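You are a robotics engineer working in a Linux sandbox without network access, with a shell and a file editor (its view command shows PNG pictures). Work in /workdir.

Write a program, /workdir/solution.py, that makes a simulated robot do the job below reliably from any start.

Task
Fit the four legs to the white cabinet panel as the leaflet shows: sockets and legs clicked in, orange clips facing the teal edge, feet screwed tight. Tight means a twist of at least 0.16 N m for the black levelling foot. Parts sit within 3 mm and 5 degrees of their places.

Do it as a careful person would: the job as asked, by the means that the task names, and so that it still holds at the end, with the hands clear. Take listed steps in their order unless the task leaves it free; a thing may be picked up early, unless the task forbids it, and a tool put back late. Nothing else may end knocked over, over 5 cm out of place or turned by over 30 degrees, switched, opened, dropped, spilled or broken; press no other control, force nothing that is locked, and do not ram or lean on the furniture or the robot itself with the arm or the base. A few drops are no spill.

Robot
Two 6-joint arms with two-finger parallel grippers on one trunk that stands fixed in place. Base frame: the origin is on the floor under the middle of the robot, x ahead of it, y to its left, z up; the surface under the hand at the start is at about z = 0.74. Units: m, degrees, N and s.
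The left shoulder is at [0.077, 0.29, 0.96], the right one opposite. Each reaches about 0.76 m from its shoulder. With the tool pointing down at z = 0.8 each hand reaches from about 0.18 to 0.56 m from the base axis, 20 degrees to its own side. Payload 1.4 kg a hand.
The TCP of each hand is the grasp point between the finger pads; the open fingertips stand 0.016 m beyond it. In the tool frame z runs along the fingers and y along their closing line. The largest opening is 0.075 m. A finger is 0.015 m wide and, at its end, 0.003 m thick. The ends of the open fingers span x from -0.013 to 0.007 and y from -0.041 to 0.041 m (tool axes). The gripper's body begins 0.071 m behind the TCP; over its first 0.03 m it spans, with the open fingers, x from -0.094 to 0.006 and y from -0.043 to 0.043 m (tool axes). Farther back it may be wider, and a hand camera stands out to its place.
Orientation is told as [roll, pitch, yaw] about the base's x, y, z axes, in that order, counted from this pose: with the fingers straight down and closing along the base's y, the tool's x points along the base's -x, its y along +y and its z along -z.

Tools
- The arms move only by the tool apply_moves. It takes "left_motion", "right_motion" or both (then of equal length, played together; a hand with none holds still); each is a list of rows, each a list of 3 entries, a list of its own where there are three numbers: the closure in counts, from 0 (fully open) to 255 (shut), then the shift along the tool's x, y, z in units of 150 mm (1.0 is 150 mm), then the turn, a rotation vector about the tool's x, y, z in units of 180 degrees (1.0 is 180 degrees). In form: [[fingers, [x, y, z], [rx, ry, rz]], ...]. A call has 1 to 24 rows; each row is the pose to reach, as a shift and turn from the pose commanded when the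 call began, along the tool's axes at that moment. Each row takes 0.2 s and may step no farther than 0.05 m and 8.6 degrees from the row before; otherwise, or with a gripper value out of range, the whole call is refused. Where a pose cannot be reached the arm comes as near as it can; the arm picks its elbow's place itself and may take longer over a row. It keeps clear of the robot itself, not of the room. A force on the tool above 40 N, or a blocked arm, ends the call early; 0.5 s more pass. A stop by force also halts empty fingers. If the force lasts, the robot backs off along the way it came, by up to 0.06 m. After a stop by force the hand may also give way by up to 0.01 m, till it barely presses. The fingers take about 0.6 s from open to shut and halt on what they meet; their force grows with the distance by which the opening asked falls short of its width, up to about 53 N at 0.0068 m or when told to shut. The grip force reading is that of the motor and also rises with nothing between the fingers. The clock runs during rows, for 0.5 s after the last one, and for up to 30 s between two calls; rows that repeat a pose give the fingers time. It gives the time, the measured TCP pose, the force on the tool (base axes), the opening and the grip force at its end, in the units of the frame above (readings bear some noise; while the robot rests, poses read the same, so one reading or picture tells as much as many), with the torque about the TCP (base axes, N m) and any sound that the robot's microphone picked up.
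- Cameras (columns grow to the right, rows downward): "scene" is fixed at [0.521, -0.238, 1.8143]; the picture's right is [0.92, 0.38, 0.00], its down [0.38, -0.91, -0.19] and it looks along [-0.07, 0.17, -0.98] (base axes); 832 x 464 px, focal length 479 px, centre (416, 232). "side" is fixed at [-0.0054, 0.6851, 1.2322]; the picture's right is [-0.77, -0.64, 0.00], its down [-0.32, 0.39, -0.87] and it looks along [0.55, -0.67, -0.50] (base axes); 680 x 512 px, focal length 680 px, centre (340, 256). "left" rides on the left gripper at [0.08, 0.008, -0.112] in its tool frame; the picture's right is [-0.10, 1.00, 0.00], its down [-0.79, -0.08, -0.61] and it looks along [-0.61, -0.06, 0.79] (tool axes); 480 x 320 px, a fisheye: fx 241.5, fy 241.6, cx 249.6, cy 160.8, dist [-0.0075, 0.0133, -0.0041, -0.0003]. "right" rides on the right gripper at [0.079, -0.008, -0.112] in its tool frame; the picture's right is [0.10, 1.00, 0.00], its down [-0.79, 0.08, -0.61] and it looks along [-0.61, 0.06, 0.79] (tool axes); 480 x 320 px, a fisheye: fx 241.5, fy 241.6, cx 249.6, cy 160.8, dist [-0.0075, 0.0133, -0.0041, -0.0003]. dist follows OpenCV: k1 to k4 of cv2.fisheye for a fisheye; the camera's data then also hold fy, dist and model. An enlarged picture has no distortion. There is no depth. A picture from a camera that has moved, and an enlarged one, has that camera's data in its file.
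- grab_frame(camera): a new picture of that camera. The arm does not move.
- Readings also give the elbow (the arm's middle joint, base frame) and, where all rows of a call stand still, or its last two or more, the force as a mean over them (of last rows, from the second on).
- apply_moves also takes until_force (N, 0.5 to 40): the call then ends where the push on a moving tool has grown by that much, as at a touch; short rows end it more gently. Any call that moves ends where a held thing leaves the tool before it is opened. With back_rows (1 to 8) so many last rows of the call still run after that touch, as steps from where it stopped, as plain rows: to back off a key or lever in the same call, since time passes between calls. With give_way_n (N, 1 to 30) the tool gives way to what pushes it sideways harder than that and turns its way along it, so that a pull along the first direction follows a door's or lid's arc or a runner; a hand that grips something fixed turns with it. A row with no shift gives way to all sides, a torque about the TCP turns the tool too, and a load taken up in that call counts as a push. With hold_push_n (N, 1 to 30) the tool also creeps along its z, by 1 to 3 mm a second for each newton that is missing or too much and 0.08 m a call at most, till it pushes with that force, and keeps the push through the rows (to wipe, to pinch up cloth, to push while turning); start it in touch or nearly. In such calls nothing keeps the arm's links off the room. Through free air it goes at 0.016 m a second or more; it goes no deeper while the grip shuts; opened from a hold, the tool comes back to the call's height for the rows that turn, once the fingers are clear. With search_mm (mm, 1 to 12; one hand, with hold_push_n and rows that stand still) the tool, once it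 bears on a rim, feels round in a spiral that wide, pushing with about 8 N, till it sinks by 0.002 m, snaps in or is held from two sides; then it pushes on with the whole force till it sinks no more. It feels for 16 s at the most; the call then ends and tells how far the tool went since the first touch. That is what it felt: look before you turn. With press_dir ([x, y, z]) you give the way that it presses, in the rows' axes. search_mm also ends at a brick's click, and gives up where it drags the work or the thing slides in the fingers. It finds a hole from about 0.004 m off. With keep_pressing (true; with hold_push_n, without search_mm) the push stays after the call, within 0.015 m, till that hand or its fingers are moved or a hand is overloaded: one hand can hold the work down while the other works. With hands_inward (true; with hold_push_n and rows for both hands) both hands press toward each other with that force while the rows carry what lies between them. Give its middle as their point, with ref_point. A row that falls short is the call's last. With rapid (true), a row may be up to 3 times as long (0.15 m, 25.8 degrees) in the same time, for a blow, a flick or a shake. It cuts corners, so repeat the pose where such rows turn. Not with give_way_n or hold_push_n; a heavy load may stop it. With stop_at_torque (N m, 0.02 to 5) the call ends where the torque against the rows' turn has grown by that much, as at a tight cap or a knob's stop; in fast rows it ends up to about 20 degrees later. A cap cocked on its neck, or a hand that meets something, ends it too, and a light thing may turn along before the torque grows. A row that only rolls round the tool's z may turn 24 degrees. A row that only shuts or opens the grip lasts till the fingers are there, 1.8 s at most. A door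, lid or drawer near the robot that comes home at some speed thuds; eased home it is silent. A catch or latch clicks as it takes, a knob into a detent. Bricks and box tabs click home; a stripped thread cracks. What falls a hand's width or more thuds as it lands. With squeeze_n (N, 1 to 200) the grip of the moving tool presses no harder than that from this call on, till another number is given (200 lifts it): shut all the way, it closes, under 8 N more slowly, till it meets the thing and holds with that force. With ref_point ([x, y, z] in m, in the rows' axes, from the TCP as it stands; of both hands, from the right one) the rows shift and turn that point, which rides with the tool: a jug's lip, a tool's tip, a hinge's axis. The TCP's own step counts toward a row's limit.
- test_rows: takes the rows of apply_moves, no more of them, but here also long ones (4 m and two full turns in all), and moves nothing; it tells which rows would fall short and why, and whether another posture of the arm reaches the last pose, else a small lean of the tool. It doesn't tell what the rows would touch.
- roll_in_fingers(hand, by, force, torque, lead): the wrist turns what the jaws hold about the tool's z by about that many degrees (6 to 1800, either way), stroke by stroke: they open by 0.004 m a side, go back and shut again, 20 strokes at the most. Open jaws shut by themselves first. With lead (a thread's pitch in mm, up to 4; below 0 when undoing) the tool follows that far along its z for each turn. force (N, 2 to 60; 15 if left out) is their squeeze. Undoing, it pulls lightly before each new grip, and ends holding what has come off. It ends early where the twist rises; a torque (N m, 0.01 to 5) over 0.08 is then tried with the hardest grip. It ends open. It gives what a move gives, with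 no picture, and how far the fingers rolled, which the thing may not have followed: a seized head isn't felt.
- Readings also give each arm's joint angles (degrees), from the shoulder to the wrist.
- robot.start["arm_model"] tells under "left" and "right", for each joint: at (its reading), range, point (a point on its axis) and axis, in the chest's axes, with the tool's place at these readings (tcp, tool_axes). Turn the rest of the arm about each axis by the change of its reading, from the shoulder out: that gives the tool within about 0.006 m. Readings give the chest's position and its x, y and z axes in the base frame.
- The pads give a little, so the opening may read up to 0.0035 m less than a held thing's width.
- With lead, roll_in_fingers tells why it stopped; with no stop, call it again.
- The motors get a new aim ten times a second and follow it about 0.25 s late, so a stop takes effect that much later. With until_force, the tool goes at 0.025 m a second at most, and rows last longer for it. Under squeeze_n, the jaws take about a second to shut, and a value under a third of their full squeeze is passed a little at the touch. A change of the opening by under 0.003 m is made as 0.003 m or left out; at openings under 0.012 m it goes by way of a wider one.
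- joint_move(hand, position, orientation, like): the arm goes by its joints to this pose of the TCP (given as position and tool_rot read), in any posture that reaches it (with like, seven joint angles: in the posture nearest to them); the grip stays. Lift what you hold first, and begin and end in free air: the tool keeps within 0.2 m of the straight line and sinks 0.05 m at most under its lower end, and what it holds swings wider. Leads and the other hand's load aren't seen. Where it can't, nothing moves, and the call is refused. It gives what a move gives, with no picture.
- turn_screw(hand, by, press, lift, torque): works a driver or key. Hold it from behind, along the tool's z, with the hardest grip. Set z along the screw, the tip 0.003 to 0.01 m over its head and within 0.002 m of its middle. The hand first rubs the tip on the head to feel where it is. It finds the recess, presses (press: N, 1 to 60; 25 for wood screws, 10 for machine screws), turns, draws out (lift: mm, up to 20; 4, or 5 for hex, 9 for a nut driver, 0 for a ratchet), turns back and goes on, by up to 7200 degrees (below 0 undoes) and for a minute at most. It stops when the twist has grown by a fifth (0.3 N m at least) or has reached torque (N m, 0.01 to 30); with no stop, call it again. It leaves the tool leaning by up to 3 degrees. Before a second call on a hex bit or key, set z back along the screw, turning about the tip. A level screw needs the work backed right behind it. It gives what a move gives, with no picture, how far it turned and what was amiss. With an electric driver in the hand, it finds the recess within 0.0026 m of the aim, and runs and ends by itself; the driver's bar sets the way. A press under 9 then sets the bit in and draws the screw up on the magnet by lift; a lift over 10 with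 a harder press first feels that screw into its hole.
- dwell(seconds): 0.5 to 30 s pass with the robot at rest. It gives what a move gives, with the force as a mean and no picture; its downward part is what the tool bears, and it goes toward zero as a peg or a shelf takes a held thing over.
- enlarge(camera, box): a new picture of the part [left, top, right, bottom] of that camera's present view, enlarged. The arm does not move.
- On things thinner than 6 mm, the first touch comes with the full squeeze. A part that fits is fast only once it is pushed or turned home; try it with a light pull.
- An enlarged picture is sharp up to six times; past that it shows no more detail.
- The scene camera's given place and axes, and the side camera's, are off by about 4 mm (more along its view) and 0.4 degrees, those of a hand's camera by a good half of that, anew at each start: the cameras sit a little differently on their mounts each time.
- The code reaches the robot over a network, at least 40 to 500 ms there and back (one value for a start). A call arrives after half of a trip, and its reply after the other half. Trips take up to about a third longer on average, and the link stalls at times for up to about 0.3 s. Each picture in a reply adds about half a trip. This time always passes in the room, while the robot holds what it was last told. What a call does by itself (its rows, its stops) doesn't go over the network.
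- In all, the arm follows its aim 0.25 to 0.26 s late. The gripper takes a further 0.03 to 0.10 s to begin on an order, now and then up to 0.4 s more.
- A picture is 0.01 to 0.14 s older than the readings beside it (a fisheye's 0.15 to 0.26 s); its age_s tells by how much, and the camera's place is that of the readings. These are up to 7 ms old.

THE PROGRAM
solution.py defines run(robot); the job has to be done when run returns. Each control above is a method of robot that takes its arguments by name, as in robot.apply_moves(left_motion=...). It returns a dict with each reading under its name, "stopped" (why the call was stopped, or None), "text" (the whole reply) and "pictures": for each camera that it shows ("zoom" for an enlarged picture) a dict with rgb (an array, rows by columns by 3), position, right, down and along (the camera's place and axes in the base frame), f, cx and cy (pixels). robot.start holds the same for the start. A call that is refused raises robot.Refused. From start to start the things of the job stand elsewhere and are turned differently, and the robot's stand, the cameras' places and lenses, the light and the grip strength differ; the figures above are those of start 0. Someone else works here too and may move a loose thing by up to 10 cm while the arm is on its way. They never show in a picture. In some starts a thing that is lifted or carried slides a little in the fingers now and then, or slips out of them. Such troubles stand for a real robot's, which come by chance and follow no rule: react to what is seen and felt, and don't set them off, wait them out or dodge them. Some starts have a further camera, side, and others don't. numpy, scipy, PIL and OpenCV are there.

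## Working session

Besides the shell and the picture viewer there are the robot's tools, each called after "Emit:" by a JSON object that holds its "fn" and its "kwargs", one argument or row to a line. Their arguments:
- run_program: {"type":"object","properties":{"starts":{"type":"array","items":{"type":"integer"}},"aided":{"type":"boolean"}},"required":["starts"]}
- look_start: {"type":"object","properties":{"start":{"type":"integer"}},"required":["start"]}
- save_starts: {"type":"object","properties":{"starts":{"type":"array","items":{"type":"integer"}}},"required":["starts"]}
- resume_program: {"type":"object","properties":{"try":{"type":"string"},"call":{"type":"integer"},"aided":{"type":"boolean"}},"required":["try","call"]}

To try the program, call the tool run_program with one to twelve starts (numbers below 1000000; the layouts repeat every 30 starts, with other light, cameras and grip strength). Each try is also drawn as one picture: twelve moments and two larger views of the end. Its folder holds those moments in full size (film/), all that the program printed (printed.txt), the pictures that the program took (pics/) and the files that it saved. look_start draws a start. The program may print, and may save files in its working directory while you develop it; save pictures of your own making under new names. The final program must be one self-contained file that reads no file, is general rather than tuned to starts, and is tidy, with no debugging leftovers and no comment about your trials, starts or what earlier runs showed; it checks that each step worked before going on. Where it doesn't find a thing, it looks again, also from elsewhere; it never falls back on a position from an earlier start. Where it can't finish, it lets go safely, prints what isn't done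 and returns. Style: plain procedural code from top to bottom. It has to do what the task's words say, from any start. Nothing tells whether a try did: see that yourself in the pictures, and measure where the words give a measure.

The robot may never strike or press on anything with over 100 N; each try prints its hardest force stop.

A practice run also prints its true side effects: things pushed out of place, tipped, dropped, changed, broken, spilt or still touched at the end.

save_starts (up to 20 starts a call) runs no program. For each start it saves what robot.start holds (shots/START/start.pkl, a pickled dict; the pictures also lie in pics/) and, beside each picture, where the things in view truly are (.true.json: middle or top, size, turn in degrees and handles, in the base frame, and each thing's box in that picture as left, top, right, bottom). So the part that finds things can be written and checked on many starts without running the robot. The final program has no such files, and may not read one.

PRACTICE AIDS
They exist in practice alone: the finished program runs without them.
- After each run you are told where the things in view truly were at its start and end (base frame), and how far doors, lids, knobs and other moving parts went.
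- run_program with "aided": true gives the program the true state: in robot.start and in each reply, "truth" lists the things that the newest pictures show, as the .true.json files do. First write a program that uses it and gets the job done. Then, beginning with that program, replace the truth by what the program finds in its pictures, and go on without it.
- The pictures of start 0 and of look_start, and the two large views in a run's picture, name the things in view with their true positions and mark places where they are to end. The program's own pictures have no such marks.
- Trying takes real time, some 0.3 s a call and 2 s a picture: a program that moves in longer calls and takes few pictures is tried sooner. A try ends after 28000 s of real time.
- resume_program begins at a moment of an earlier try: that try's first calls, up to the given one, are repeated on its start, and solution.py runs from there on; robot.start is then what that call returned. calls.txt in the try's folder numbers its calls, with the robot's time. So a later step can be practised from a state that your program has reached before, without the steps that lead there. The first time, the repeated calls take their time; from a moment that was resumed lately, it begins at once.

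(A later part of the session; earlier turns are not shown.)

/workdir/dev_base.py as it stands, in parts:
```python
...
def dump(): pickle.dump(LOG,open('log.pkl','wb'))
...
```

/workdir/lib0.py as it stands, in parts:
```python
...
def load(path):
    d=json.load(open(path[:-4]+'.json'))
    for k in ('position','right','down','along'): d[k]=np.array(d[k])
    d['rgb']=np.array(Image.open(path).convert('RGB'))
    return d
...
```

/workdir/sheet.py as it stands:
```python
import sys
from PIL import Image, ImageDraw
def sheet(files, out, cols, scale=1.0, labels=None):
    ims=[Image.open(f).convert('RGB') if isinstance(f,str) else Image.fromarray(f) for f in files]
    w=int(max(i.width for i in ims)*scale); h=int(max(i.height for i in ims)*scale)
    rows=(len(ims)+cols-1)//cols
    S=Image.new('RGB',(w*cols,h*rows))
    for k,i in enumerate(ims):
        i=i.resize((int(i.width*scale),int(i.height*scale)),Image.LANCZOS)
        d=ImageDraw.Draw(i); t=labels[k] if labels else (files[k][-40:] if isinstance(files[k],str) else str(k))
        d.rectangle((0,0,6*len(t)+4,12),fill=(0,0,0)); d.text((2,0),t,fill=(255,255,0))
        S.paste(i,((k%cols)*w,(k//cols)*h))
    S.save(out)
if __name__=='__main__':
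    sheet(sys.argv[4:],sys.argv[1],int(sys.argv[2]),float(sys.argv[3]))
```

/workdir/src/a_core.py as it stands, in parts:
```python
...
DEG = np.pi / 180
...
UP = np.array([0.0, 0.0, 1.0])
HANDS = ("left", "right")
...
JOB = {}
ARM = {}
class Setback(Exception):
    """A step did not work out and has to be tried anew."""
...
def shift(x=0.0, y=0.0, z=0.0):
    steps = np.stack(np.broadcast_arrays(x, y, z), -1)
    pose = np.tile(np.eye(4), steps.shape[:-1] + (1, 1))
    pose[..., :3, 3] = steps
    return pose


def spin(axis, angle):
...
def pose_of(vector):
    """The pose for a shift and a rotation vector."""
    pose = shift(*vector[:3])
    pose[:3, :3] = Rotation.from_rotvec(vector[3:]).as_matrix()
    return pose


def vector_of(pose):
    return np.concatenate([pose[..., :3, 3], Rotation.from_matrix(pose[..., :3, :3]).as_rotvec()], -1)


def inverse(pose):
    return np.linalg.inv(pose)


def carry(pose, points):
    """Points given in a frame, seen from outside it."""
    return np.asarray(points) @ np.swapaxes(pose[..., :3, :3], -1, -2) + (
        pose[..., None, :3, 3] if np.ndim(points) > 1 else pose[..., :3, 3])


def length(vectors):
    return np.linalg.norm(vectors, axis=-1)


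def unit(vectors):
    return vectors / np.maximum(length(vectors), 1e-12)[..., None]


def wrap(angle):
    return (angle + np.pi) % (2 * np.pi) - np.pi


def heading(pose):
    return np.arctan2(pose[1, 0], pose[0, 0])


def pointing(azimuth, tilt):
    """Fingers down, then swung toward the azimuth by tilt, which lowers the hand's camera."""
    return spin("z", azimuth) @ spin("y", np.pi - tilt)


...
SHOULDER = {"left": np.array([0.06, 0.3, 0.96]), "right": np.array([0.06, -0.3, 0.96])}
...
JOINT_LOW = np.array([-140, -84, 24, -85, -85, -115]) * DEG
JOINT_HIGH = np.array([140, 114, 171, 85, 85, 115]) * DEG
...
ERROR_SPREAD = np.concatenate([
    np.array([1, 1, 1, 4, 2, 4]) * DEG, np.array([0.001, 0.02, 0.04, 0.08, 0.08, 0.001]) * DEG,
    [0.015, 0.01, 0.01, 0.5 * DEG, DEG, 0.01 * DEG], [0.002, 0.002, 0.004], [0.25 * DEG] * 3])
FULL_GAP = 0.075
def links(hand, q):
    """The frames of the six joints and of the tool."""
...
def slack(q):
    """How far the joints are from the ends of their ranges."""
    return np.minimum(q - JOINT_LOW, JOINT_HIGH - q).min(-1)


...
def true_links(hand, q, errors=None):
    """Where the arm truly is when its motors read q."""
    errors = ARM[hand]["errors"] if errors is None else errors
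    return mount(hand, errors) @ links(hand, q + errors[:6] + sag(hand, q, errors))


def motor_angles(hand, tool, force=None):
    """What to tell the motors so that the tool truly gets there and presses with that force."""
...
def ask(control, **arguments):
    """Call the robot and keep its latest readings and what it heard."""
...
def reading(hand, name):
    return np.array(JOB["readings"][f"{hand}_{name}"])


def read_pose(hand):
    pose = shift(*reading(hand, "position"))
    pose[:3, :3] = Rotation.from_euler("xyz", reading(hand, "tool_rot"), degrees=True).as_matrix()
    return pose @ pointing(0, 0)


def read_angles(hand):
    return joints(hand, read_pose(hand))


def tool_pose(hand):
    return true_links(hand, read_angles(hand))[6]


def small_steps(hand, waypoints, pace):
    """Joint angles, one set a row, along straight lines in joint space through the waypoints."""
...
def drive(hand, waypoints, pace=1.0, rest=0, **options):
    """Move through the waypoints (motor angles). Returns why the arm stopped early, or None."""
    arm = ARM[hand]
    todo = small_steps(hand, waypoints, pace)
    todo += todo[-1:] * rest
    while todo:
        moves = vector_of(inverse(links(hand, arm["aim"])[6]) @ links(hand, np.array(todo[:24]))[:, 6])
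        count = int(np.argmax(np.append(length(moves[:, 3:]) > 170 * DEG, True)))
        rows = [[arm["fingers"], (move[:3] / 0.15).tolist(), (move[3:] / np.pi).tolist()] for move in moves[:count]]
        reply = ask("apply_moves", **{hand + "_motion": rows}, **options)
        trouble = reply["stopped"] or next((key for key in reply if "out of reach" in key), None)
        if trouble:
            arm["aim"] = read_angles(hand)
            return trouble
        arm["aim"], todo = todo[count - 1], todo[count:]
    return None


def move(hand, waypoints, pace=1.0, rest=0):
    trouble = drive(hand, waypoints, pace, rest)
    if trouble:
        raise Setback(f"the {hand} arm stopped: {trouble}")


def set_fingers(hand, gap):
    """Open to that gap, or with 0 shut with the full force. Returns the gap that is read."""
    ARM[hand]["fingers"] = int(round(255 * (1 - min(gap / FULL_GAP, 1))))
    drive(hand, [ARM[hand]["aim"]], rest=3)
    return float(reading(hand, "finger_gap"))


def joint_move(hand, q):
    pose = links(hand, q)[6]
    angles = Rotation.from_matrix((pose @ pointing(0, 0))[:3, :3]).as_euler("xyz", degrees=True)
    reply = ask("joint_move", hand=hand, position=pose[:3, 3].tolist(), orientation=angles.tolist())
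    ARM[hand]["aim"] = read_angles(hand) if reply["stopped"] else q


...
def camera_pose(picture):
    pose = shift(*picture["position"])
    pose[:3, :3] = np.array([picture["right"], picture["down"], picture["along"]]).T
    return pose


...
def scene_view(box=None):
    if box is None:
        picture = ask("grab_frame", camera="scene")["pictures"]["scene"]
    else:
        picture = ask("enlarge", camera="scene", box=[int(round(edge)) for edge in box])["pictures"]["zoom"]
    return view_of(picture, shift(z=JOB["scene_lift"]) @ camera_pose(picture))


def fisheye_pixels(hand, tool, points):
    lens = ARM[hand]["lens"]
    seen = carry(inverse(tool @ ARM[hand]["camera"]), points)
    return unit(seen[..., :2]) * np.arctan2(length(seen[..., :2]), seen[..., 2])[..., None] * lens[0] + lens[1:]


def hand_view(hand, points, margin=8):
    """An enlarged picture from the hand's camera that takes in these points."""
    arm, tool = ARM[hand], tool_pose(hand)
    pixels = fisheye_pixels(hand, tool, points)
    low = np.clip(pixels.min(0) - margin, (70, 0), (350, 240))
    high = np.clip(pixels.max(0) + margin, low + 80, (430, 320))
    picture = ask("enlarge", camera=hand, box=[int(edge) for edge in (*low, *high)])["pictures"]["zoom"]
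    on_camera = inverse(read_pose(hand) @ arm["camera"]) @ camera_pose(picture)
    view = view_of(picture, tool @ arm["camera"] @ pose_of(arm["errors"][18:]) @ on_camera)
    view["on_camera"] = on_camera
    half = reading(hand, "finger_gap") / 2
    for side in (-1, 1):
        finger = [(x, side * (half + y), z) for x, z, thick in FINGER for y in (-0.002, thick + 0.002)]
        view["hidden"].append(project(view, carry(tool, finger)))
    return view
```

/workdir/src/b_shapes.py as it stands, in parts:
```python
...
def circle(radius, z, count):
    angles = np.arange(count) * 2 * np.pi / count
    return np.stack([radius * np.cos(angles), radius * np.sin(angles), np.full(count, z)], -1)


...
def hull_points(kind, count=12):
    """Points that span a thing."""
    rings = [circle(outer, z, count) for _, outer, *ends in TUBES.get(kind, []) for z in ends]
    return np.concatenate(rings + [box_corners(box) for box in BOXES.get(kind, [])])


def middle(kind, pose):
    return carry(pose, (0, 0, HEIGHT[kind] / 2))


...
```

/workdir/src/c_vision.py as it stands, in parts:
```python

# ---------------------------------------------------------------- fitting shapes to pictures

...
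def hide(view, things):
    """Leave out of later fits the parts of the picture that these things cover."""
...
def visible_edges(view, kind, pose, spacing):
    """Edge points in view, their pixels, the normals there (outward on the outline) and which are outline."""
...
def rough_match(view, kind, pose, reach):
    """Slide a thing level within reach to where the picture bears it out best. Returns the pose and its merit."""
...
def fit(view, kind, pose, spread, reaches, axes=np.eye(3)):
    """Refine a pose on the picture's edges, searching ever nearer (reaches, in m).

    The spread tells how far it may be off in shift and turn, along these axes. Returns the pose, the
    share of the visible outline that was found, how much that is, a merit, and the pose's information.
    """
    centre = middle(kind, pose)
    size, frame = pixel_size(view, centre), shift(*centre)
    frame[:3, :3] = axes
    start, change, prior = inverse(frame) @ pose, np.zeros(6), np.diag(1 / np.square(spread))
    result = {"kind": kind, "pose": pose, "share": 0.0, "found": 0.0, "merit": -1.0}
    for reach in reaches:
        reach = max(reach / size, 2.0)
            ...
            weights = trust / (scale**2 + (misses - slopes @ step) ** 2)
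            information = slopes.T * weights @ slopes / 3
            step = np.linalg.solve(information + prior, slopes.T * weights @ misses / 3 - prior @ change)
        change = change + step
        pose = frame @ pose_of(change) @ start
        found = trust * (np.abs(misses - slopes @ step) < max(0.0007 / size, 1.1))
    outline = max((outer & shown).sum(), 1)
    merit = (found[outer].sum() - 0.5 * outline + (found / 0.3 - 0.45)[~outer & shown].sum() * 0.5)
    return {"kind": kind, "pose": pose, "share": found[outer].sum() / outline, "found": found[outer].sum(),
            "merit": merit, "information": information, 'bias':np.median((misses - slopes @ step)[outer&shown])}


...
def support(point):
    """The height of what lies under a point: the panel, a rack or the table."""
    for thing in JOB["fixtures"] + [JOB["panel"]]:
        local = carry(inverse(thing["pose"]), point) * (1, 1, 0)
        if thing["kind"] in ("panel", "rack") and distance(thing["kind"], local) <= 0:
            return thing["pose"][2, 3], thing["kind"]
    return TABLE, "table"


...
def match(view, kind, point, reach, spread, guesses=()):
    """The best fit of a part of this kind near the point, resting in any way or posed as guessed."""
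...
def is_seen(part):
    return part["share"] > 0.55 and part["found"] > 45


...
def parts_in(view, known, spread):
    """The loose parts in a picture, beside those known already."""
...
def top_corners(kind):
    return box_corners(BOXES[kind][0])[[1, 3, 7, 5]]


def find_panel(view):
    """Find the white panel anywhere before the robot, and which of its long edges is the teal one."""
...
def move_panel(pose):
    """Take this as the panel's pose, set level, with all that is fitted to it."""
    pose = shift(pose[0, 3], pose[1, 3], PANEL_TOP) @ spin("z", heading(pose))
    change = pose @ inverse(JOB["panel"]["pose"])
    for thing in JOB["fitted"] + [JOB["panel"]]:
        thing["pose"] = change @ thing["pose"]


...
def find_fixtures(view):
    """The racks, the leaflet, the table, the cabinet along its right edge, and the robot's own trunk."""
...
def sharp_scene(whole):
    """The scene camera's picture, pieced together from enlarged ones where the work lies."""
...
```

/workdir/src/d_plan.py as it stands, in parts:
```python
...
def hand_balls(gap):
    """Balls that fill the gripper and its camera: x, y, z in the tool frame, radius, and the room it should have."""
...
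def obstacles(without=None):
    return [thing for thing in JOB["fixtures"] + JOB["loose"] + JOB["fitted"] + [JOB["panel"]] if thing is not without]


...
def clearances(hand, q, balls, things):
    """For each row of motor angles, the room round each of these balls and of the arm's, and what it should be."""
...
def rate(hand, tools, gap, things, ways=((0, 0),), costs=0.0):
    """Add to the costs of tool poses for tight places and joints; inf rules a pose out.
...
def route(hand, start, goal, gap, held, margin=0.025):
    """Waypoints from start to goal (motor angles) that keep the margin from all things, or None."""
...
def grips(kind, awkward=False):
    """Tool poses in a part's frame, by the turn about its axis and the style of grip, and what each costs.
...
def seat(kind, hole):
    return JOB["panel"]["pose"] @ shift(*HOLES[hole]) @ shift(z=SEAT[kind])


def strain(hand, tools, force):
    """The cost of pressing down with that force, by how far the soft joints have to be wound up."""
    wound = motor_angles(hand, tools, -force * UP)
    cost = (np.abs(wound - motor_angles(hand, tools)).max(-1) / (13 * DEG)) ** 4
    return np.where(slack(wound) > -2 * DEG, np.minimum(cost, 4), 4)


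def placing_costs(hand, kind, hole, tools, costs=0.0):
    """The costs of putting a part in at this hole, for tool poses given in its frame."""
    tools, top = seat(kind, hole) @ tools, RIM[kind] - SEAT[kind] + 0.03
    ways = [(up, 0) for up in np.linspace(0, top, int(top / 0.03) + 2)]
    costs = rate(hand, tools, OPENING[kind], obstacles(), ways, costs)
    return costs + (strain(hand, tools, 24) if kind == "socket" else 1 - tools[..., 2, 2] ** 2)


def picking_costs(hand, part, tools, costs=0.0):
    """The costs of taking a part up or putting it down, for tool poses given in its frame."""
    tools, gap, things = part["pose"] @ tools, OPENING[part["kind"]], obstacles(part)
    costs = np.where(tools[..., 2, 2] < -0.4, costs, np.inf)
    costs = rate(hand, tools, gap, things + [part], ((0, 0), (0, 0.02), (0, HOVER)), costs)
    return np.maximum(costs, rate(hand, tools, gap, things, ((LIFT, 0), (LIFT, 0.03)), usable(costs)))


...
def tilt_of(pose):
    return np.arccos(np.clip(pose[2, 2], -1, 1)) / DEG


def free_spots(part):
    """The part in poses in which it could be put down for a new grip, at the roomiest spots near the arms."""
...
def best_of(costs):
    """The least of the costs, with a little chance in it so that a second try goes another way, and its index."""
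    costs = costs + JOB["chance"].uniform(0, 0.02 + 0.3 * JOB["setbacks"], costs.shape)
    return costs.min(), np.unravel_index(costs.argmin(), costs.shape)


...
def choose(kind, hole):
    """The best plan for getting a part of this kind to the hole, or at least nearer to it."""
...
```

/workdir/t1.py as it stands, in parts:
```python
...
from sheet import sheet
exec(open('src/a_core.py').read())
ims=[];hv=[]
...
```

```bash
cd /workdir; python - <<'E'
import re
p='src/c_vision.py'; s=open(p).read()
s=s.replace(""", 'bias':np.median((misses - slopes @ step)[outer&shown])}""","}")
s=s.replace('''    return {"kind": kind, "pose": pose, "share": found[outer].sum() / outline, "found": found[outer].sum(),
            "merit": merit, "information": information}''','''    return {"kind": kind, "pose": pose, "share": found[outer].sum() / outline, "found": found[outer].sum(),
            "merit": merit}''')
s=s.replace("share of the visible outline that was found, how much that is, a merit, and the pose's information.","share of the visible outline that was found, how many points that makes, and a merit.")
open(p,'w').write(s)
p='src/a_core.py'; s=open(p).read()
s=s.replace("todo = small_steps(hand, waypoints, pace)","todo = small_steps(hand, np.clip(waypoints, JOINT_LOW, JOINT_HIGH), pace)")
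s=s.replace('''def set_fingers(hand, gap):
    """Open to that gap, or with 0 shut with the full force. Returns the gap that is read."""
    ARM[hand]["fingers"] = int(round(255 * (1 - min(gap / FULL_GAP, 1))))
    drive(hand, [ARM[hand]["aim"]], rest=3)
    return float(reading(hand, "finger_gap"))
''','''def set_fingers(hand, gap):
    """Open to that gap, or with 0 shut with the full force."""
    counts = int(round(255 * (1 - gap / FULL_GAP)))
    if counts != ARM[hand]["fingers"]:
        ARM[hand]["fingers"] = counts
        drive(hand, [ARM[hand]["aim"]], rest=3)


def gap_of(hand):
    return float(reading(hand, "finger_gap"))
''')
s=s.replace('half = reading(hand, "finger_gap") / 2','half = gap_of(hand) / 2')
open(p,'w').write(s)
E
cat > src/e_job.py <<'E'


# ---------------------------------------------------------------- moving about

PARK = {"left": np.array([80, -10, 105, 80, 0, 0]) * DEG, "right": np.array([-80, -10, 105, 80, 0, 0]) * DEG}


def apart(first, second):
    """The distance and the angle between two poses."""
    change = vector_of((inverse(first) @ second).reshape(-1, 4, 4)).reshape(np.shape(second)[:-2] + (6,))
    return length(change[..., :3]), length(change[..., 3:])


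def follow_route(hand, goal, gap, margin):
    arm = ARM[hand]
    if not arm["held"] and gap < gap_of(hand):
        set_fingers(hand, gap)
    for share in (1, 0.6, 0.3):
        way = route(hand, read_angles(hand), goal, gap_of(hand), arm["held"], margin * share)
        if way:
            move(hand, way, share * (0.7 if arm["held"] else 1), rest=2)
            return
    raise Setback(f"no clear way for the {hand} arm")


def park(hand):
    if np.abs(read_angles(hand) - PARK[hand]).max() > 0.1:
        follow_route(hand, PARK[hand], FULL_GAP, 0.04)
        joint_move(hand, PARK[hand])


def travel(hand, tool, gap=0.0, margin=0.025):
    """Go round all that is in the way to this pose, with the other arm parked; an empty hand opens to the gap."""
    park(HANDS[hand == "left"])
    follow_route(hand, motor_angles(hand, tool), gap, margin)
    if ARM[hand]["held"]:
        check_grip(hand)
    else:
        set_fingers(hand, gap)


def straight(start, goal):
    """Poses along a straight line, without its start."""
    change = vector_of(inverse(start) @ goal)
    count = int(max(length(change[:3]) / 0.012, length(change[3:]) / (4 * DEG))) + 1
    return np.array([start @ pose_of(change * share) for share in np.arange(1, count + 1) / count])


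def steer(hand, tool, within_m=0.0008):
    """Go straight to a pose near by, making up for the joints' friction till the tool is that near."""
    arm = ARM[hand]
    wanted = motor_angles(hand, straight(tool_pose(hand), tool))
    if slack(wanted).min() < -2 * DEG:
        raise Setback(f"the {hand} arm does not reach there")
    move(hand, wanted + np.clip(arm["aim"] - read_angles(hand), -DEG, DEG), rest=1)
    for _ in range(4):
        if apart(tool_pose(hand), tool)[0] < within_m:
            break
        move(hand, [wanted[-1] + np.clip(arm["aim"] - read_angles(hand) + 0.0, -1.5 * DEG, 1.5 * DEG)], rest=1)


def pushing(hand, tool, *forces):
    """Motor angles that keep the tool in this pose while its downward push runs through these values."""
    steps = np.concatenate([np.linspace(low, high, int(abs(high - low) / 3) + 2)[1:]
                            for low, high in zip(forces, forces[1:])])
    return np.array([motor_angles(hand, tool, -force * UP) for force in steps])


def relax(hand):
    """Take the push off the tool where it is."""
    drive(hand, [read_angles(hand)], pace=0.7, rest=1)


def check_grip(hand):
    kind = ARM[hand]["held"]["kind"]
    if gap_of(hand) < 0.01:
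        ARM[hand]["held"] = None
        raise Setback(f"the {kind} is not in the fingers")
    if not -0.005 < gap_of(hand) - WIDTH[kind] < 0.002:
        raise Setback(f"the {kind} sits badly in the fingers")


def let_go(hand):
    kind, ARM[hand]["held"] = ARM[hand]["held"]["kind"], None
    set_fingers(hand, min(max(OPENING[kind], gap_of(hand) + 0.008), FULL_GAP))


# ---------------------------------------------------------------- looking

LOOSE_SPREAD = (0.005, 0.005, 0.0015, 0.06, 0.06, 0.2)
MARKS = np.concatenate([top_corners("panel"), HOLES])


def survey():
    """Look at the whole table from above, with both arms parked."""
    for hand in HANDS:
        park(hand)
    whole = scene_view()
    find_panel(whole)
    JOB["fixtures"] = find_fixtures(whole)
    view = sharp_scene(whole)
    hide(view, JOB["fitted"])
    panel = fit(view, "panel", JOB["panel"]["pose"], (0.005, 0.005, 0.01, 0.003, 0.003, 0.05),
                (0.003, 0.002, 0.001, 0.001))["pose"]
    if not JOB["scene_lift"]:
        JOB["scene_lift"] = PANEL_TOP - panel[2, 3]
        view["pose"] = shift(z=JOB["scene_lift"]) @ view["pose"]
    move_panel(panel)
    known = [thing for thing in JOB["fixtures"] if thing["kind"] in ("leaflet", "beam")]
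    JOB["loose"] = parts_in(view, known + JOB["fitted"], LOOSE_SPREAD)


def viewpoints(hand, points, count):
    """Tool poses, as unlike each other as can be, from which the hand's camera takes in these points."""
    chance, trials = JOB["chance"], 12000
    places = points.mean(0) + chance.uniform((-0.2, -0.35, 0.17), (0.08, 0.35, 0.27), (trials, 3))
    tools = shift(*places.T) @ pointing(chance.uniform(-np.pi, np.pi, trials), chance.uniform(-35, 55, trials) * DEG)
    pixels = fisheye_pixels(hand, tools, points)
    tools = tools[((pixels > (85, 20)) & (pixels < (415, 230))).all((1, 2)) & (places[:, 0] > 0.27)]
    tools = tools[slack(motor_angles(hand, tools)) > 8 * DEG]
    q = motor_angles(hand, tools)
    room = clearances(hand, q, hand_balls(0), obstacles())[0]
    free = clearances(hand, q, hand_balls(0), [])[0]
    roomy = (room >= np.minimum(free, 0.05)).all(1) & (free.min(1) > 0.02)
    tools, q = tools[roomy], q[roomy]
    if not len(q):
        raise Setback("there is no place to look from")
    chosen = [np.argmin(length(q - np.median(q, 0)))]
    while len(chosen) < count:
        chosen.append(np.argmax(length(q[:, None] - q[chosen]).min(1)))
    return tools[chosen]


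def solve_errors(hand, sights):
    """Find the arm's errors that best explain how the panel was seen. Returns each sight's miss, in rad."""
    q, on_camera, seen = map(np.array, zip(*sights))

    def misses(shares):
        errors = shares * ERROR_SPREAD
        cameras = true_links(hand, q, errors)[:, 6] @ ARM[hand]["camera"] @ pose_of(errors[18:]) @ on_camera
        return np.append((unit(carry(inverse(cameras) @ JOB["panel"]["pose"], MARKS)) - seen) / 0.002, shares)

    result = least_squares(misses, ARM[hand]["errors"] / ERROR_SPREAD, loss="soft_l1", f_scale=2)
    ARM[hand]["errors"] = result.x * ERROR_SPREAD
    return 0.002 * np.sqrt((result.fun[:-len(ERROR_SPREAD)].reshape(len(q), -1) ** 2).mean(1))


def calibrate(hand):
    """Look at the panel from many sides, to learn how the arm differs from its readings."""
    sights, misses = [], []
    ARM[hand]["errors"] = np.zeros(len(ERROR_SPREAD))
    corners = carry(JOB["panel"]["pose"], top_corners("panel"))
    for tool in viewpoints(hand, corners, 10):
        travel(hand, tool, margin=0.05)
        view, pose = hand_view(hand, corners, 25), JOB["panel"]["pose"]
        hide(view, [])
        if len(sights) < 3:
            pose = rough_match(view, "panel", pose, 0.07)[0]
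        panel = fit(view, "panel", pose, (0.02, 0.02, 0.02, 0.08, 0.08, 0.08),
                    (0.03, 0.03, 0.02, 0.015, 0.01, 0.006, 0.004, 0.002, 0.001, 0.001))
        if panel["share"] > 0.7:
            rays = unit(carry(inverse(view["pose"]) @ panel["pose"], MARKS))
            sights.append((read_angles(hand), view["on_camera"], rays))
            misses = solve_errors(hand, sights)
    if np.sum(np.less(misses, 0.005)) < 8:
        raise Setback(f"the {hand} hand's pictures of the panel do not agree")


def outline(thing):
    return carry(thing["pose"], hull_points(thing["kind"]))


def look_at(hand, part):
    """Find a loose part anew with the hand's camera."""
    kind, centre = part["kind"], middle(part["kind"], part["pose"])
    view = hand_view(hand, outline(part), 30)
    hide(view, [other for other in JOB["loose"] + JOB["fitted"] if other is not part])
    seen = match(view, kind, centre, 0.014, LOOSE_SPREAD, [part["pose"]])
    if not is_seen(seen):
        JOB["misses"].append(centre)
        raise Setback(f"the {kind} is not where it was")
    part["pose"] = seen["pose"]


def held_part(hand):
    held = ARM[hand]["held"]
    return {"kind": held["kind"], "pose": tool_pose(hand) @ held["grip"]}


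def look_in_hand(hand):
    """See how the part sits in the fingers, where it can slide and swing but not move sideways."""
    part, tool = held_part(hand), tool_pose(hand)
    view = hand_view(hand, outline(part), 20)
    hide(view, [])
    trials = [fit(view, part["kind"], tool @ spin("y", swing * DEG) @ ARM[hand]["held"]["grip"],
                  (0.005, 0.001, 0.005, 0.02, 0.2, 0.1 if part["kind"] == "clip" else 0.02),
                  (0.006, 0.004, 0.003, 0.002, 0.001, 0.001), tool[:3, :3]) for swing in (0, -12, 12)]
    seen = max(trials, key=lambda trial: trial["merit"])
    if seen["share"] > 0.45 and seen["found"] > 25:
        ARM[hand]["held"]["grip"] = inverse(tool) @ seen["pose"]


def look_at_hole(hand, hole):
    """The panel's frame as this arm finds it in its present posture, moved to the hole."""
    panel = JOB["panel"]["pose"]
    view = hand_view(hand, carry(panel, np.vstack([HOLES[hole] + circle(0.09, 0, 8), HOLES[hole] + 0.11 * UP])))
    hide(view, JOB["loose"] + JOB["fitted"] + ([held_part(hand)] if ARM[hand]["held"] else []))
    seen = fit(view, "panel", panel, (0.005, 0.005, 0.003, 0.015, 0.015, 0.03), (0.012, 0.008, 0.005, 0.003, 0.002, 0.001))
    if seen["share"] < 0.6:
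        raise Setback("the panel is not where it was")
    return seen["pose"] @ shift(*HOLES[hole])


def levelled(pose, height):
    """The upright pose that agrees with this one at that height over it."""
    return shift(*carry(pose, height * UP)) @ spin("z", heading(pose)) @ shift(z=-height)


# ---------------------------------------------------------------- handling loose parts

def pick(hand, part, tools, costs):
    """Take the part with the best of these grips, as seen from close by. Returns whether one of them fits."""
    kind, looked = part["kind"], False
    for _ in range(4):
        turns = apart(tool_pose(hand), part["pose"] @ tools)[1]
        cost, index = best_of(picking_costs(hand, part, tools, costs) + 8 * looked * np.minimum(turns, 0.5))
        if np.isinf(cost):
            return False
        tool = part["pose"] @ tools[index]
        if looked and turns[index] < 15 * DEG:
            break
        travel(hand, tool @ shift(z=-HOVER), OPENING[kind])
        look_at(hand, part)
        looked = True
    else:
        raise Setback(f"the {kind} does not lie still")
    steer(hand, tool @ shift(z=-HOVER), 0.003)
    steer(hand, tool @ shift(z=-0.02), 0.0015)
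    steer(hand, tool)
    grip = inverse(tool_pose(hand)) @ part["pose"]
    set_fingers(hand, 0)
    if not -0.005 < gap_of(hand) - WIDTH[kind] < 0.002:
        JOB["misses"].append(middle(kind, part["pose"]))
        set_fingers(hand, FULL_GAP if gap_of(hand) > WIDTH[kind] else OPENING[kind])
        steer(hand, tool @ shift(z=-HOVER), 0.01)
        raise Setback(f"the fingers missed the {kind}")
    grip = spin("x", np.arcsin(grip[1, 2]) * np.sign(grip[2, 2])) @ grip if abs(grip[2, 2]) > 0.7 else spin(
        "z", -np.arcsin(grip[1, 2]) * np.sign(grip[0, 2])) @ grip
    grip[1, 3] = 0
    ARM[hand]["held"] = {"kind": kind, "grip": grip, "from": part["pose"]}
    JOB["loose"] = [other for other in JOB["loose"] if other is not part]
    steer(hand, shift(z=LIFT) @ tool, 0.004)
    steer(hand, shift(z=LIFT) @ tool @ shift(z=-0.03), 0.01)
    check_grip(hand)
    return True


def put_down(hand, spots):
    """Put the held part down at the first of these poses that suits the grip."""
    held = ARM[hand]["held"]
    kind = held["kind"]
    turns = spin("z", np.arange(0, 1 if kind == "clip" else 360, 5) * DEG)
    for pose in spots:
        part = {"kind": kind, "pose": pose}
        cost, index = best_of(picking_costs(hand, part, turns @ inverse(held["grip"])))
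        if np.isfinite(cost):
            break
    else:
        raise Setback(f"there is no place to put the {kind} down")
    travel(hand, shift(z=LIFT) @ pose @ turns[index] @ inverse(held["grip"]) @ shift(z=-0.03))
    look_in_hand(hand)
    tool = pose @ turns[index] @ inverse(held["grip"])
    steer(hand, shift(z=LIFT) @ tool, 0.003)
    steer(hand, shift(z=-0.002) @ tool, 0.004)
    let_go(hand)
    JOB["loose"].append(part)
    steer(hand, tool @ shift(z=-HOVER), 0.01)
    return part


def drag(hand, part, tool, way):
    """Pull a part along the table with the shut fingertips."""
    travel(hand, tool @ shift(z=-HOVER))
    before = middle(part["kind"], part["pose"])
    look_at(hand, part)
    JOB["misses"].append(before)
    moved = middle(part["kind"], part["pose"]) - before
    tool = shift(*moved) @ tool
    steer(hand, tool @ shift(z=-0.02), 0.0015)
    steer(hand, tool)
    for share in (0.33, 0.67, 1):
        steer(hand, shift(*DRAG * share * way) @ tool, 0.01)
    steer(hand, shift(*DRAG * way + 0.03 * UP) @ tool, 0.01)


# ---------------------------------------------------------------- fitting

def insert(hand, hole):
    """Put the held part in at this hole, or on what stands there."""
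    held = ARM[hand]["held"]
    kind = held["kind"]
    top = RIM[kind] - SEAT[kind]
    turns = spin("z", np.arange(0, 1 if kind == "clip" else 360, 5) * DEG)
    for attempt in range(5):
        look_in_hand(hand)
        tools = turns @ inverse(held["grip"])
        swings = apart(tool_pose(hand), seat(kind, hole) @ tools)[1]
        cost, index = best_of(placing_costs(hand, kind, hole, tools) + 4 * bool(attempt) * np.minimum(swings, 0.5))
        if np.isinf(cost):
            break
        travel(hand, shift(z=top + 0.03) @ seat(kind, hole) @ tools[index])
        look_in_hand(hand)
        tool = levelled(look_at_hole(hand, hole), RIM[kind]) @ shift(z=SEAT[kind]) @ turns[index] @ inverse(held["grip"])
        aside = shift(*0.0008 * attempt * spin("z", 2.4 * attempt)[:3, 0])
        snaps = JOB["snaps"]
        steer(hand, shift(z=top + 0.015) @ tool, 0.003)
        steer(hand, aside @ shift(z=top + 0.004) @ tool, 0.0005)
        if lower(hand, aside @ tool, top):
            part = {"kind": kind, "pose": seat(kind, hole), "hole": hole}
            JOB["fitted"].append(part)
            if kind == "socket":
                press(hand, tool, snaps)
            relax(hand)
            part["fast"] = JOB["snaps"] > snaps
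            let_go(hand)
            steer(hand, shift(z=top + 0.03) @ tool, 0.01)
            return
        relax(hand)
        steer(hand, shift(z=top + 0.03) @ tool, 0.01)
        check_grip(hand)
    raise Setback(f"the {kind} does not go in")


def lower(hand, tool, top):
    """Lower the held part from just over the rim to its seat, where the tool has this pose. Returns whether it went."""
    kind, arm = ARM[hand]["held"]["kind"], ARM[hand]

    def height():
        return tool_pose(hand)[2, 3] - tool[2, 3]

    steer(hand, shift(z=top - 0.007) @ tool, 0.02)
    if height() > top - 0.004:
        lag = arm["aim"] - motor_angles(hand, shift(z=top - 0.007) @ tool)
        drive(hand, lag + pushing(hand, shift(z=top - 0.004) @ tool, 0, 8 if kind == "socket" else 2), 0.5, rest=2)
        if height() > top - 0.003:
            return False
        if kind == "socket":
            return True
        relax(hand)
    if kind != "socket":
        for level in np.linspace(top, 0.006 if kind == "leg" else 0, int(top / 0.02) + 2)[1:]:
            steer(hand, shift(z=level) @ tool, 0.005)
    return height() < {"socket": 0.012, "leg": 0.016, "clip": 0.006, "foot": 0.006}[kind]


def press(hand, tool, snaps):
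    """Press down ever harder, easing off each time, till there is one more snap than this."""
    rest = 0
    for force in (14, 18, 22, 26, 30, 35):
        if JOB["snaps"] > snaps:
            return
        tool = shift(z=tool_pose(hand)[2, 3] - tool[2, 3] - 0.002) @ tool
        stopped = drive(hand, pushing(hand, tool, rest, force, force, force, 6), 0.8)
        rest = 0 if stopped else 6


def reach_for(part, tools, costs, gap, ways):
    """Bring the better hand over a fitted part with the best of these poses, given upright in its frame."""
    tools = seat(part["kind"], part["hole"]) @ tools
    rated = np.array([rate(hand, tools, gap, obstacles(), ways, costs(hand, tools)) for hand in HANDS])
    cost, (side, *index) = best_of(rated)
    if np.isinf(cost):
        raise Setback(f"the {part['kind']} cannot be reached")
    hand, tool = HANDS[side], tools[tuple(index)]
    travel(hand, shift(z=ways[-1][0]) @ tool, gap)
    found = levelled(look_at_hole(hand, part["hole"]), SEAT[part["kind"]] + HEIGHT[part["kind"]])
    return hand, found @ inverse(JOB["panel"]["pose"] @ shift(*HOLES[part["hole"]])) @ tool


def click_in(part):
    """Press a leg home with the shut fingertips, or a socket in the grip."""
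    kind, snaps = part["kind"], JOB["snaps"]
    if kind == "leg":
        tools = shift(z=0.108) @ pointing(np.arange(0, 360, 10)[:, None] * DEG, np.arange(-35, 46, 5) * DEG) @ shift(z=-0.016)
        costs, gap = 0, 0
    else:
        (tools, costs), gap = grips(kind), OPENING[kind]
        tools = shift(z=0.005) @ tools
    hand, tool = reach_for(part, tools, lambda hand, tools: costs + strain(hand, tools, 26), gap, ((0.008, 0), (0.04, 0)))
    steer(hand, shift(z=0.012) @ tool, 0.0015)
    steer(hand, shift(z=-0.002) @ tool, 0.02)
    set_fingers(hand, 0)
    press(hand, tool, snaps)
    relax(hand)
    part["fast"] = JOB["snaps"] > snaps
    set_fingers(hand, gap)
    steer(hand, shift(z=0.04) @ tool, 0.01)
    if not part["fast"]:
        raise Setback(f"the {kind} does not click in")


def best_strokes(foot):
    """The hand and the run of poses round the foot, clockwise from above, that turn it best."""
    tools, costs = grips("foot", True)
    tools, best = seat("foot", foot["hole"]) @ tools[::-1], (np.inf,)
    for hand in HANDS:
        rated = rate(hand, tools, OPENING["foot"], obstacles(), ((0, 0), (-0.012, 0), (0.035, 0)), costs)
        for count in range(4, 23):
            runs = np.max([np.roll(rated, -step, 0) for step in range(count)], 0) + 40 / (count - 1)
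            cost, (first, style) = best_of(runs)
            if cost < best[0]:
                best = cost, hand, np.roll(tools, -first, 0)[:count, style]
    if np.isinf(best[0]):
        raise Setback("the foot cannot be turned")
    return best[1:]


def screw_tight(foot):
    """Turn the foot down stroke by stroke, slowly toward the end, till two strokes in turn meet a firm twist."""
    hand, tools = best_strokes(foot)
    travel(hand, shift(z=0.035) @ tools[0], OPENING["foot"])
    found = levelled(look_at_hole(hand, foot["hole"]), 0.125)
    tools = found @ inverse(JOB["panel"]["pose"] @ shift(*HOLES[foot["hole"]])) @ tools
    axis, firm = shift(*found[:3, 3]), 0
    foot.setdefault("turned", 0.0)
    while firm < 2:
        if foot["turned"] > 5 * 360 * DEG:
            raise Setback("the foot does not come tight")
        left = 2.7 * 360 * DEG - foot["turned"]
        step = 7.5 * DEG if left > 30 * DEG and not firm else 2 * DEG
        span = min((len(tools) - 1) * 7.5 * DEG, 22 * step, left if step > 2 * DEG else np.inf)
        angles = np.linspace(0, span, int(np.ceil(span / step - 1e-6)) + 1)
        stroke = shift(z=-np.minimum((foot["turned"] + angles) / (2 * np.pi), 3) * 0.004) @ axis @ spin(
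            "z", -angles) @ inverse(axis) @ tools[0]
        steer(hand, stroke[0], 0.0015)
        set_fingers(hand, 0)
        if abs(gap_of(hand) - WIDTH["foot"]) > 0.004:
            set_fingers(hand, OPENING["foot"])
            raise Setback("the fingers missed the foot")
        start, aims = tool_pose(hand), motor_angles(hand, stroke, -3 * UP)
        move(hand, aims[:1])
        stopped = drive(hand, aims[1:], rest=1, stop_at_torque=0.22)
        turned = -vector_of(tool_pose(hand) @ inverse(start))[5]
        foot["turned"] += turned
        firm = firm + 1 if stopped and (not firm or turned < 10 * DEG) else 1 if stopped else 0
        relax(hand)
        set_fingers(hand, OPENING["foot"])
        move(hand, motor_angles(hand, stroke[:int(turned / angles[1]) + 1][::-1][::int(7.5 * DEG / step)]))
    foot["fast"] = True
    steer(hand, shift(z=0.035) @ tools[0], 0.01)


def turn_clip(clip):
    clip["fast"] = True


def fit_part(kind, hole):
    """Get a part of this kind to the hole and make it fast, going on from wherever that stands."""
    for _ in range(8):
        part = next((part for part in JOB["fitted"] if (part["kind"], part["hole"]) == (kind, hole)), None)
        if part:
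            if not part.get("fast"):
                {"socket": click_in, "leg": click_in, "clip": turn_clip, "foot": screw_tight}[kind](part)
            return
        plan = choose(kind, hole)
        hand = plan["hand"]
        if "way" in plan:
            drag(hand, plan["part"], plan["tool"], plan["way"])
            survey()
        elif pick(hand, plan["part"], plan["tools"], plan["costs"]):
            if "spot" in plan:
                put_down(hand, [plan["spot"]["pose"]] + other_spots(hand))
            else:
                insert(hand, hole)
    raise Setback(f"no good grip on a {kind} was found")


def other_spots(hand):
    held = ARM[hand]["held"]
    return [spot["pose"] for spot in free_spots({"kind": held["kind"], "pose": held["from"]})] + [held["from"]]


def recover():
    """Put down what is held, draw the hands back and look at the table anew."""
    for hand in HANDS:
        relax(hand)
        if ARM[hand]["held"] and gap_of(hand) < 0.01:
            ARM[hand]["held"] = None
        if ARM[hand]["held"]:
            put_down(hand, other_spots(hand))
    survey()


def persist(step, *arguments):
    """Try a step till it works, each new try from a fresh start. Returns whether it did."""
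    for JOB["setbacks"] in range(6):
        try:
            if JOB["setbacks"]:
                recover()
            step(*arguments)
            return True
        except (Setback, JOB["robot"].Refused) as trouble:
            print(f"Setback: {trouble}.")
    return False


def begin(robot):
    JOB.update(robot=robot, readings=robot.start, chance=np.random.default_rng(0), snaps=0, scene_lift=0.0,
               panel={"kind": "panel", "pose": np.eye(4)}, fixtures=[], loose=[], fitted=[], misses=[])
    for hand in HANDS:
        picture = robot.start["pictures"][hand]
        ARM[hand] = {"errors": np.zeros(len(ERROR_SPREAD)), "fingers": 0, "held": None,
                     "camera": inverse(read_pose(hand)) @ camera_pose(picture),
                     "lens": np.array([picture["f"], picture["cx"], picture["cy"]])}
    for hand in HANDS:
        joint_move(hand, PARK[hand])


def fitting_order():
    """The leaflet's steps, each from the farthest hole to the nearest; holes 2 and 3 lie by the teal edge."""
    places = carry(JOB["panel"]["pose"], HOLES)
    holes = np.argsort(-np.min([length(places - SHOULDER[hand]) for hand in HANDS], 0))
    return [(kind, int(hole)) for kind in ("socket", "leg", "clip", "foot") for hole in holes if kind != "clip" or hole > 1]


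def run(robot):
    begin(robot)
    if not (persist(survey) and all(persist(calibrate, hand) for hand in HANDS)):
        print("Nothing is done: the work could not be seen well enough.")
        return
    todo = fitting_order()
    while todo and persist(fit_part, *todo[0]):
        todo.pop(0)
    persist(survey)
    print(f"Not done: {todo}" if todo else "All done.")
E
cat > src/z_dev.py <<'E'


# ================================================================ development only
import pickle, time, os, traceback
from PIL import Image
DEV = {"n": 0, "truth": {}, "t0": time.time()}
NAMES = {'socket': 'black leg socket', 'leg': 'grey cabinet leg', 'clip': 'orange plinth clip', 'foot': 'black levelling foot', 'panel': 'white cabinet panel'}
np.set_printoptions(precision=1, suppress=True, linewidth=200)
def log(*a):
    open("log.txt", "a").write(f"{DEV['n']} " + " ".join(str(x) for x in a) + "\n")
def hook(name):
    def deco(f):
        old = globals()[name]
        globals()[name] = lambda *a, **k: f(old, *a, **k)
    return deco
@hook("ask")
def _(old, control, **k):
    r = old(control, **k); DEV["n"] += 1
    if "truth" in r and r.get("pictures"): DEV["truth"] = r["truth"]
    extra = [f"{a}: {v}" for a, v in r.items() if not a.startswith(('left_', 'right_', 'chest', 'time', 'text', 'truth', 'pictures', 'stopped', 'stops')) and 'joints allow' not in a]
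    if extra or r.get("stopped"): log("   !", r.get("stopped") or "", extra or "")
    return r
def near_truth(kind, point):
    T = [t for t in DEV["truth"] if t["name"] == NAMES[kind]]
    return min(T, key=lambda t: length(np.array(t["centre"]) - point)) if T else None
def centre_of(part):
    return middle(part["kind"], part["pose"]) if part["kind"] != "clip" else carry(part["pose"], (0.009, 0, 0.008))
def versus(part):
    t = near_truth(part["kind"], centre_of(part))
    if not t: return ""
    return f"err{(centre_of(part) - t['centre'] - DEV.get('off', 0)) * 1000} tilt {tilt_of(part['pose']):.0f}/{t.get('tilt')}" + (
        f" head {wrap(heading(part['pose']) - (t['yaw'] - 90) * DEG) / DEG:.1f}" if part["kind"] == "clip" else "")
def keep(view, name, things):
    im = np.ascontiguousarray(view["rgb"].astype(np.uint8))
    if "open" in view: im[view["open"] < 0.5, 2] = 160
    for t in things:
        if t["kind"] in HEIGHT:
            for p in visible_edges(view, t["kind"], t["pose"], 0.002)[1]: cv2.circle(im, (int(p[0]), int(p[1])), 1, (0, 255, 0), -1)
    Image.fromarray(im).save(f"z_{DEV['n']:04d}_{name}.jpg", quality=88)
    if name != "survey":
        v = {k: x for k, x in view.items() if k not in ("grey", "panel", "clip")}; v["rgb"] = v["rgb"].astype(np.uint8); v["open"] = v["open"].astype(np.uint8)
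        pickle.dump((v, things, DEV["truth"], state()), open(f"z_{DEV['n']:04d}_{name}.pkl", "wb"))
def state():
    return {"JOB": {k: v for k, v in JOB.items() if k not in ("robot", "readings")}, "ARM": ARM, "off": DEV.get("off", 0), "n": DEV["n"],
            "readings": {k: v for k, v in JOB["readings"].items() if k not in ("pictures", "truth", "text")}}
@hook("hand_view")
def _(old, *a):
    DEV["view"] = old(*a); return DEV["view"]
@hook("sharp_scene")
def _(old, *a):
    DEV["whole_truth"] = DEV["truth"]; DEV["view"] = old(*a); return DEV["view"]
@hook("fit")
def _(old, *a):
    r = old(*a); DEV.setdefault("fits", []).append(r); return r
@hook("survey")
def _(old):
    old(); DEV["truth"] = DEV["whole_truth"]
    t = near_truth("panel", 0)
    if t: DEV["off"] = (carry(JOB["panel"]["pose"], (0.003, 0, 0)) - t["centre"]) * (1, 1, 0)
    log("survey", "".join(sorted(p["kind"][0] for p in JOB["loose"])), "panel", JOB["panel"]["pose"][:2, 3] * 1000, round(heading(JOB["panel"]["pose"]) / DEG, 1), "off", DEV.get("off", 0) * 1000)
    keep(DEV["view"], "survey", JOB["loose"] + JOB["fitted"] + [JOB["panel"]])
@hook("solve_errors")
def _(old, hand, sights):
    r = old(hand, sights); DEV["cal"] = r; return r
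@hook("calibrate")
def _(old, hand):
    try: old(hand)
    finally: log("calibrate", hand, DEV.get("cal", 0) * 1000)
@hook("match")
def _(old, *a):
    DEV["match"] = old(*a); return DEV["match"]
@hook("look_at")
def _(old, hand, part):
    before = dict(part)
    try: old(hand, part)
    finally:
        m = DEV["match"]; log("  look_at", f"share {m['share']:.2f} found {m['found']:.0f} moved", (centre_of(m) - centre_of(before)) * 1000, f"{np.arccos(np.clip(m['pose'][:3,2]@before['pose'][:3,2],-1,1))/DEG:.0f}deg", versus(m)); keep(DEV["view"], "at", [m])
@hook("look_in_hand")
def _(old, hand, *a):
    before = held_part(hand); DEV["fits"] = []; r = old(hand, *a); m = max(DEV["fits"], key=lambda f: f["merit"]); R = tool_pose(hand)[:3, :3]
    log("  in_hand", f"share {m['share']:.2f} found {m['found']:.0f} moved", R.T @ (centre_of(m) - centre_of(before)) * 1000, R.T @ vector_of(m["pose"] @ inverse(before["pose"]))[3:] / DEG, versus(m))
    keep(DEV["view"], "hand", [m]); return r
@hook("look_at_hole")
def _(old, hand, hole, *a):
    DEV["fits"] = []
    try: return old(hand, hole, *a)
    finally:
        m = DEV["fits"][0]; d = carry(m["pose"], HOLES[hole]) - carry(JOB["panel"]["pose"], HOLES[hole])
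        log("  at_hole", f"share {m['share']:.2f} found {m['found']:.0f} moved", d * 1000, vector_of(m["pose"] @ inverse(JOB["panel"]["pose"]))[3:] / DEG); keep(DEV["view"], "hole", DEV["fits"][-1:] + [m])
@hook("choose")
def _(old, kind, hole):
    p = old(kind, hole); log(" plan", p["hand"], f"{p['cost']:.1f}", middle(kind, p["part"]["pose"]) * 1000, f"tilt {tilt_of(p['part']['pose']):.0f}", "drag" if "way" in p else f"stage {p['spot']['pose'][:2,3]*1000}" if "spot" in p else ""); return p
@hook("steer")
def _(old, hand, tool, *a):
    n = DEV["n"]; old(hand, tool, *a)
    if DEV.get("verbose"): log("    steer", DEV["n"] - n, (tool_pose(hand)[:3, 3] - tool[:3, 3]) * 1000, f"{apart(tool_pose(hand), tool)[1] / DEG:.1f}deg lag", (ARM[hand]["aim"] - read_angles(hand)) / DEG)
@hook("set_fingers")
def _(old, hand, gap):
    n = DEV["n"]; old(hand, gap)
    if gap == 0 and DEV["n"] > n and gap_of(hand) > 0.002 and not DEV.get("screwing"): log("  shut", gap_of(hand), f"tilt {np.arccos(-tool_pose(hand)[2,2])/DEG:.0f}")
@hook("lower")
def _(old, hand, tool, top):
    if DEV["truth"]:
        ask("grab_frame", camera="scene"); part = held_part(hand); t = near_truth(part["kind"], centre_of(part)); p = near_truth("panel", 0)
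        if t and p:
            P = shift(*p["centre"]) @ spin("z", (p["yaw"] - 90) * DEG) @ shift(-0.003); H = carry(P, HOLES); c = np.array(t["centre"])
            if part["kind"] == "clip": c = c - spin("z", (t["yaw"] - 90) * DEG)[:3, 0] * 0.009
            d = c - H[np.argmin(length(H - c))]; d[2] -= 0.009 + HEIGHT[part["kind"]] / 2 + RIM[part["kind"]]
            log("  TRUE over rim", d * 1000, "tilt", t["tilt"], "est", (tool_pose(hand)[:3, 3] - tool[:3, 3] - top * UP) * 1000)
    r = old(hand, tool, top); log("  lower", r, (tool_pose(hand)[:3, 3] - tool[:3, 3]) * 1000, f"tilt {np.arccos(-tool[2,2])/DEG:.0f}"); return r
@hook("pushing")
def _(old, hand, tool, *forces):
    log("   push", max(forces), (tool_pose(hand)[:3, 3] - tool[:3, 3]) * 1000); return old(hand, tool, *forces)
@hook("drive")
def _(old, hand, *a, **k):
    start = tool_pose(hand); r = old(hand, *a, **k)
    if "stop_at_torque" in k: log("   stroke", f"{-vector_of(tool_pose(hand) @ inverse(start))[5] / DEG:.0f}", "z", round(tool_pose(hand)[2, 3] * 1000, 1), "T", reading(hand, "torque")[2], "F", reading(hand, "wrist_force"))
    return r
@hook("screw_tight")
def _(old, foot):
    DEV["screwing"] = True
    try: old(foot)
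    finally: DEV["screwing"] = False; log("  turned", round(foot.get("turned", 0) / DEG))
@hook("persist")
def _(old, step, *a):
    def logged(*a):
        log("STEP", a, "t", round(time.time() - DEV["t0"]))
        if DEV["n"] >= DEV.get("stop", 1e9): raise KeyboardInterrupt
        pickle.dump(state(), open(f"state_{DEV['n']:04d}.pkl", "wb"))
        step(*a)
    return old(logged, *a)
def print(*a):
    log("PRINT", *a); tb = traceback.format_exc().strip().split("\n")
    if len(tb) > 2: log("      via", " > ".join(l.split(" in ")[-1] for l in tb if l.strip().startswith("File") and l.split(" in ")[-1] not in ("_", "<lambda>", "logged")))
    import builtins; builtins.print(DEV["n"], *a)
@hook("run")
def _(old, robot):
    try:
        if not DEV.get("resume"): return old(robot)
        S = pickle.load(open(DEV["resume"], "rb")); JOB.update(S["JOB"], robot=robot, readings=S["readings"]); ARM.update(S["ARM"]); DEV.update(off=S["off"], n=S["n"])
        if "script" in DEV: return DEV["script"]()
        todo = [s for s in fitting_order() if not any((p["kind"], p["hole"]) == s and p.get("fast") for p in JOB["fitted"])]
        while todo and persist(fit_part, *todo[0]): todo.pop(0)
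        persist(survey)
    except KeyboardInterrupt: pass
    finally: log("END t", round(time.time() - DEV["t0"]))
E
cat > mk.sh <<'E'
#!/bin/bash
# mk.sh [python lines]: dev build;  mk.sh final: plain build
cd /workdir
if [ "$1" = final ]; then cat src/[a-y]_*.py > solution.py; else cat src/[a-z]_*.py > solution.py; echo "$1" >> solution.py; fi
python -c "import ast;ast.parse(open('solution.py').read())" && wc -l solution.py
E
chmod +x mk.sh; ./mk.sh 'DEV.update(verbose=True, stop=260)'; python - <<'E'
exec(open('/workdir/offl.py').read())
for h in HANDS: print(links(h,PARK[h])[6][:3,3])
E
```

```text
1761 solution.py
[0.0948 0.4976 1.0152]
[ 0.0948 -0.4976  1.0152]
```

Emit:
{"fn": "run_program", "kwargs": {
  "starts": [0],
  "aided": true
}}

```text
start 0: the program ran to its end; ended at 396 s after 288 calls; force stops 0; side effects: leg socket is still touched; picture: runs/020_start0/film.png
truly, at the start (base frame, m): white cabinet panel middle [0.452, -0.03, 0.749], turned -90.0 degrees; orange plinth clip middle [0.747, 0.214, 0.748], turned -70.0 degrees; orange plinth clip middle [0.66, -0.362, 0.748], turned -156.0 degrees; black leg socket middle [0.421, 0.191, 0.764], turned -82.0 degrees; grey cabinet leg middle [0.302, 0.321, 0.756], turned 141.0 degrees; black levelling foot middle [0.542, 0.313, 0.757], turned -110.0 degrees; black leg socket middle [0.44, -0.247, 0.764], turned -90.0 degrees; grey cabinet leg middle [0.34, -0.398, 0.756], turned -73.0 degrees; black levelling foot middle [0.268, -0.184, 0.757], turned 81.0 degrees; black leg socket middle [0.573, 0.201, 0.76], turned -158.0 degrees; grey cabinet leg middle [0.304, 0.194, 0.756], turned -56.0 degrees; black levelling foot middle [0.274, 0.101, 0.757], turned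 166.0 degrees; black leg socket middle [0.584, -0.243, 0.76], turned -147.0 degrees; grey cabinet leg middle [0.473, -0.359, 0.756], turned -105.0 degrees; black levelling foot middle [0.327, -0.294, 0.757], turned -22.0 degrees; socket rack middle [0.485, -0.247, 0.748], turned -90.0 degrees
truly, at the end (base frame, m): white cabinet panel middle [0.456, -0.038, 0.749], turned -87.0 degrees; orange plinth clip middle [0.747, 0.214, 0.748], turned -70.0 degrees; orange plinth clip middle [0.66, -0.362, 0.748], turned -156.0 degrees; black leg socket middle [0.529, 0.071, 0.767], turned -47.0 degrees; grey cabinet leg middle [0.302, 0.321, 0.756], turned 141.0 degrees; black levelling foot middle [0.542, 0.313, 0.757], turned -110.0 degrees; black leg socket middle [0.54, -0.139, 0.767], turned -80.0 degrees; grey cabinet leg middle [0.34, -0.398, 0.756], turned -73.0 degrees; black levelling foot middle [0.255, -0.2, 0.757], turned 82.0 degrees; black leg socket middle [0.379, 0.063, 0.767], turned -139.0 degrees; grey cabinet leg middle [0.304, 0.194, 0.756], turned -56.0 degrees; black levelling foot middle [0.274, 0.101, 0.757], turned 166.0 degrees; black leg socket middle [0.39, -0.147, 0.766], turned -167.0 degrees; grey cabinet leg middle [0.473, -0.359, 0.756], turned -105.0 degrees; black levelling foot middle [0.327, -0.294, 0.757], turned -22.0 degrees; socket rack middle [0.485, -0.247, 0.748], turned -90.0 degrees
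```

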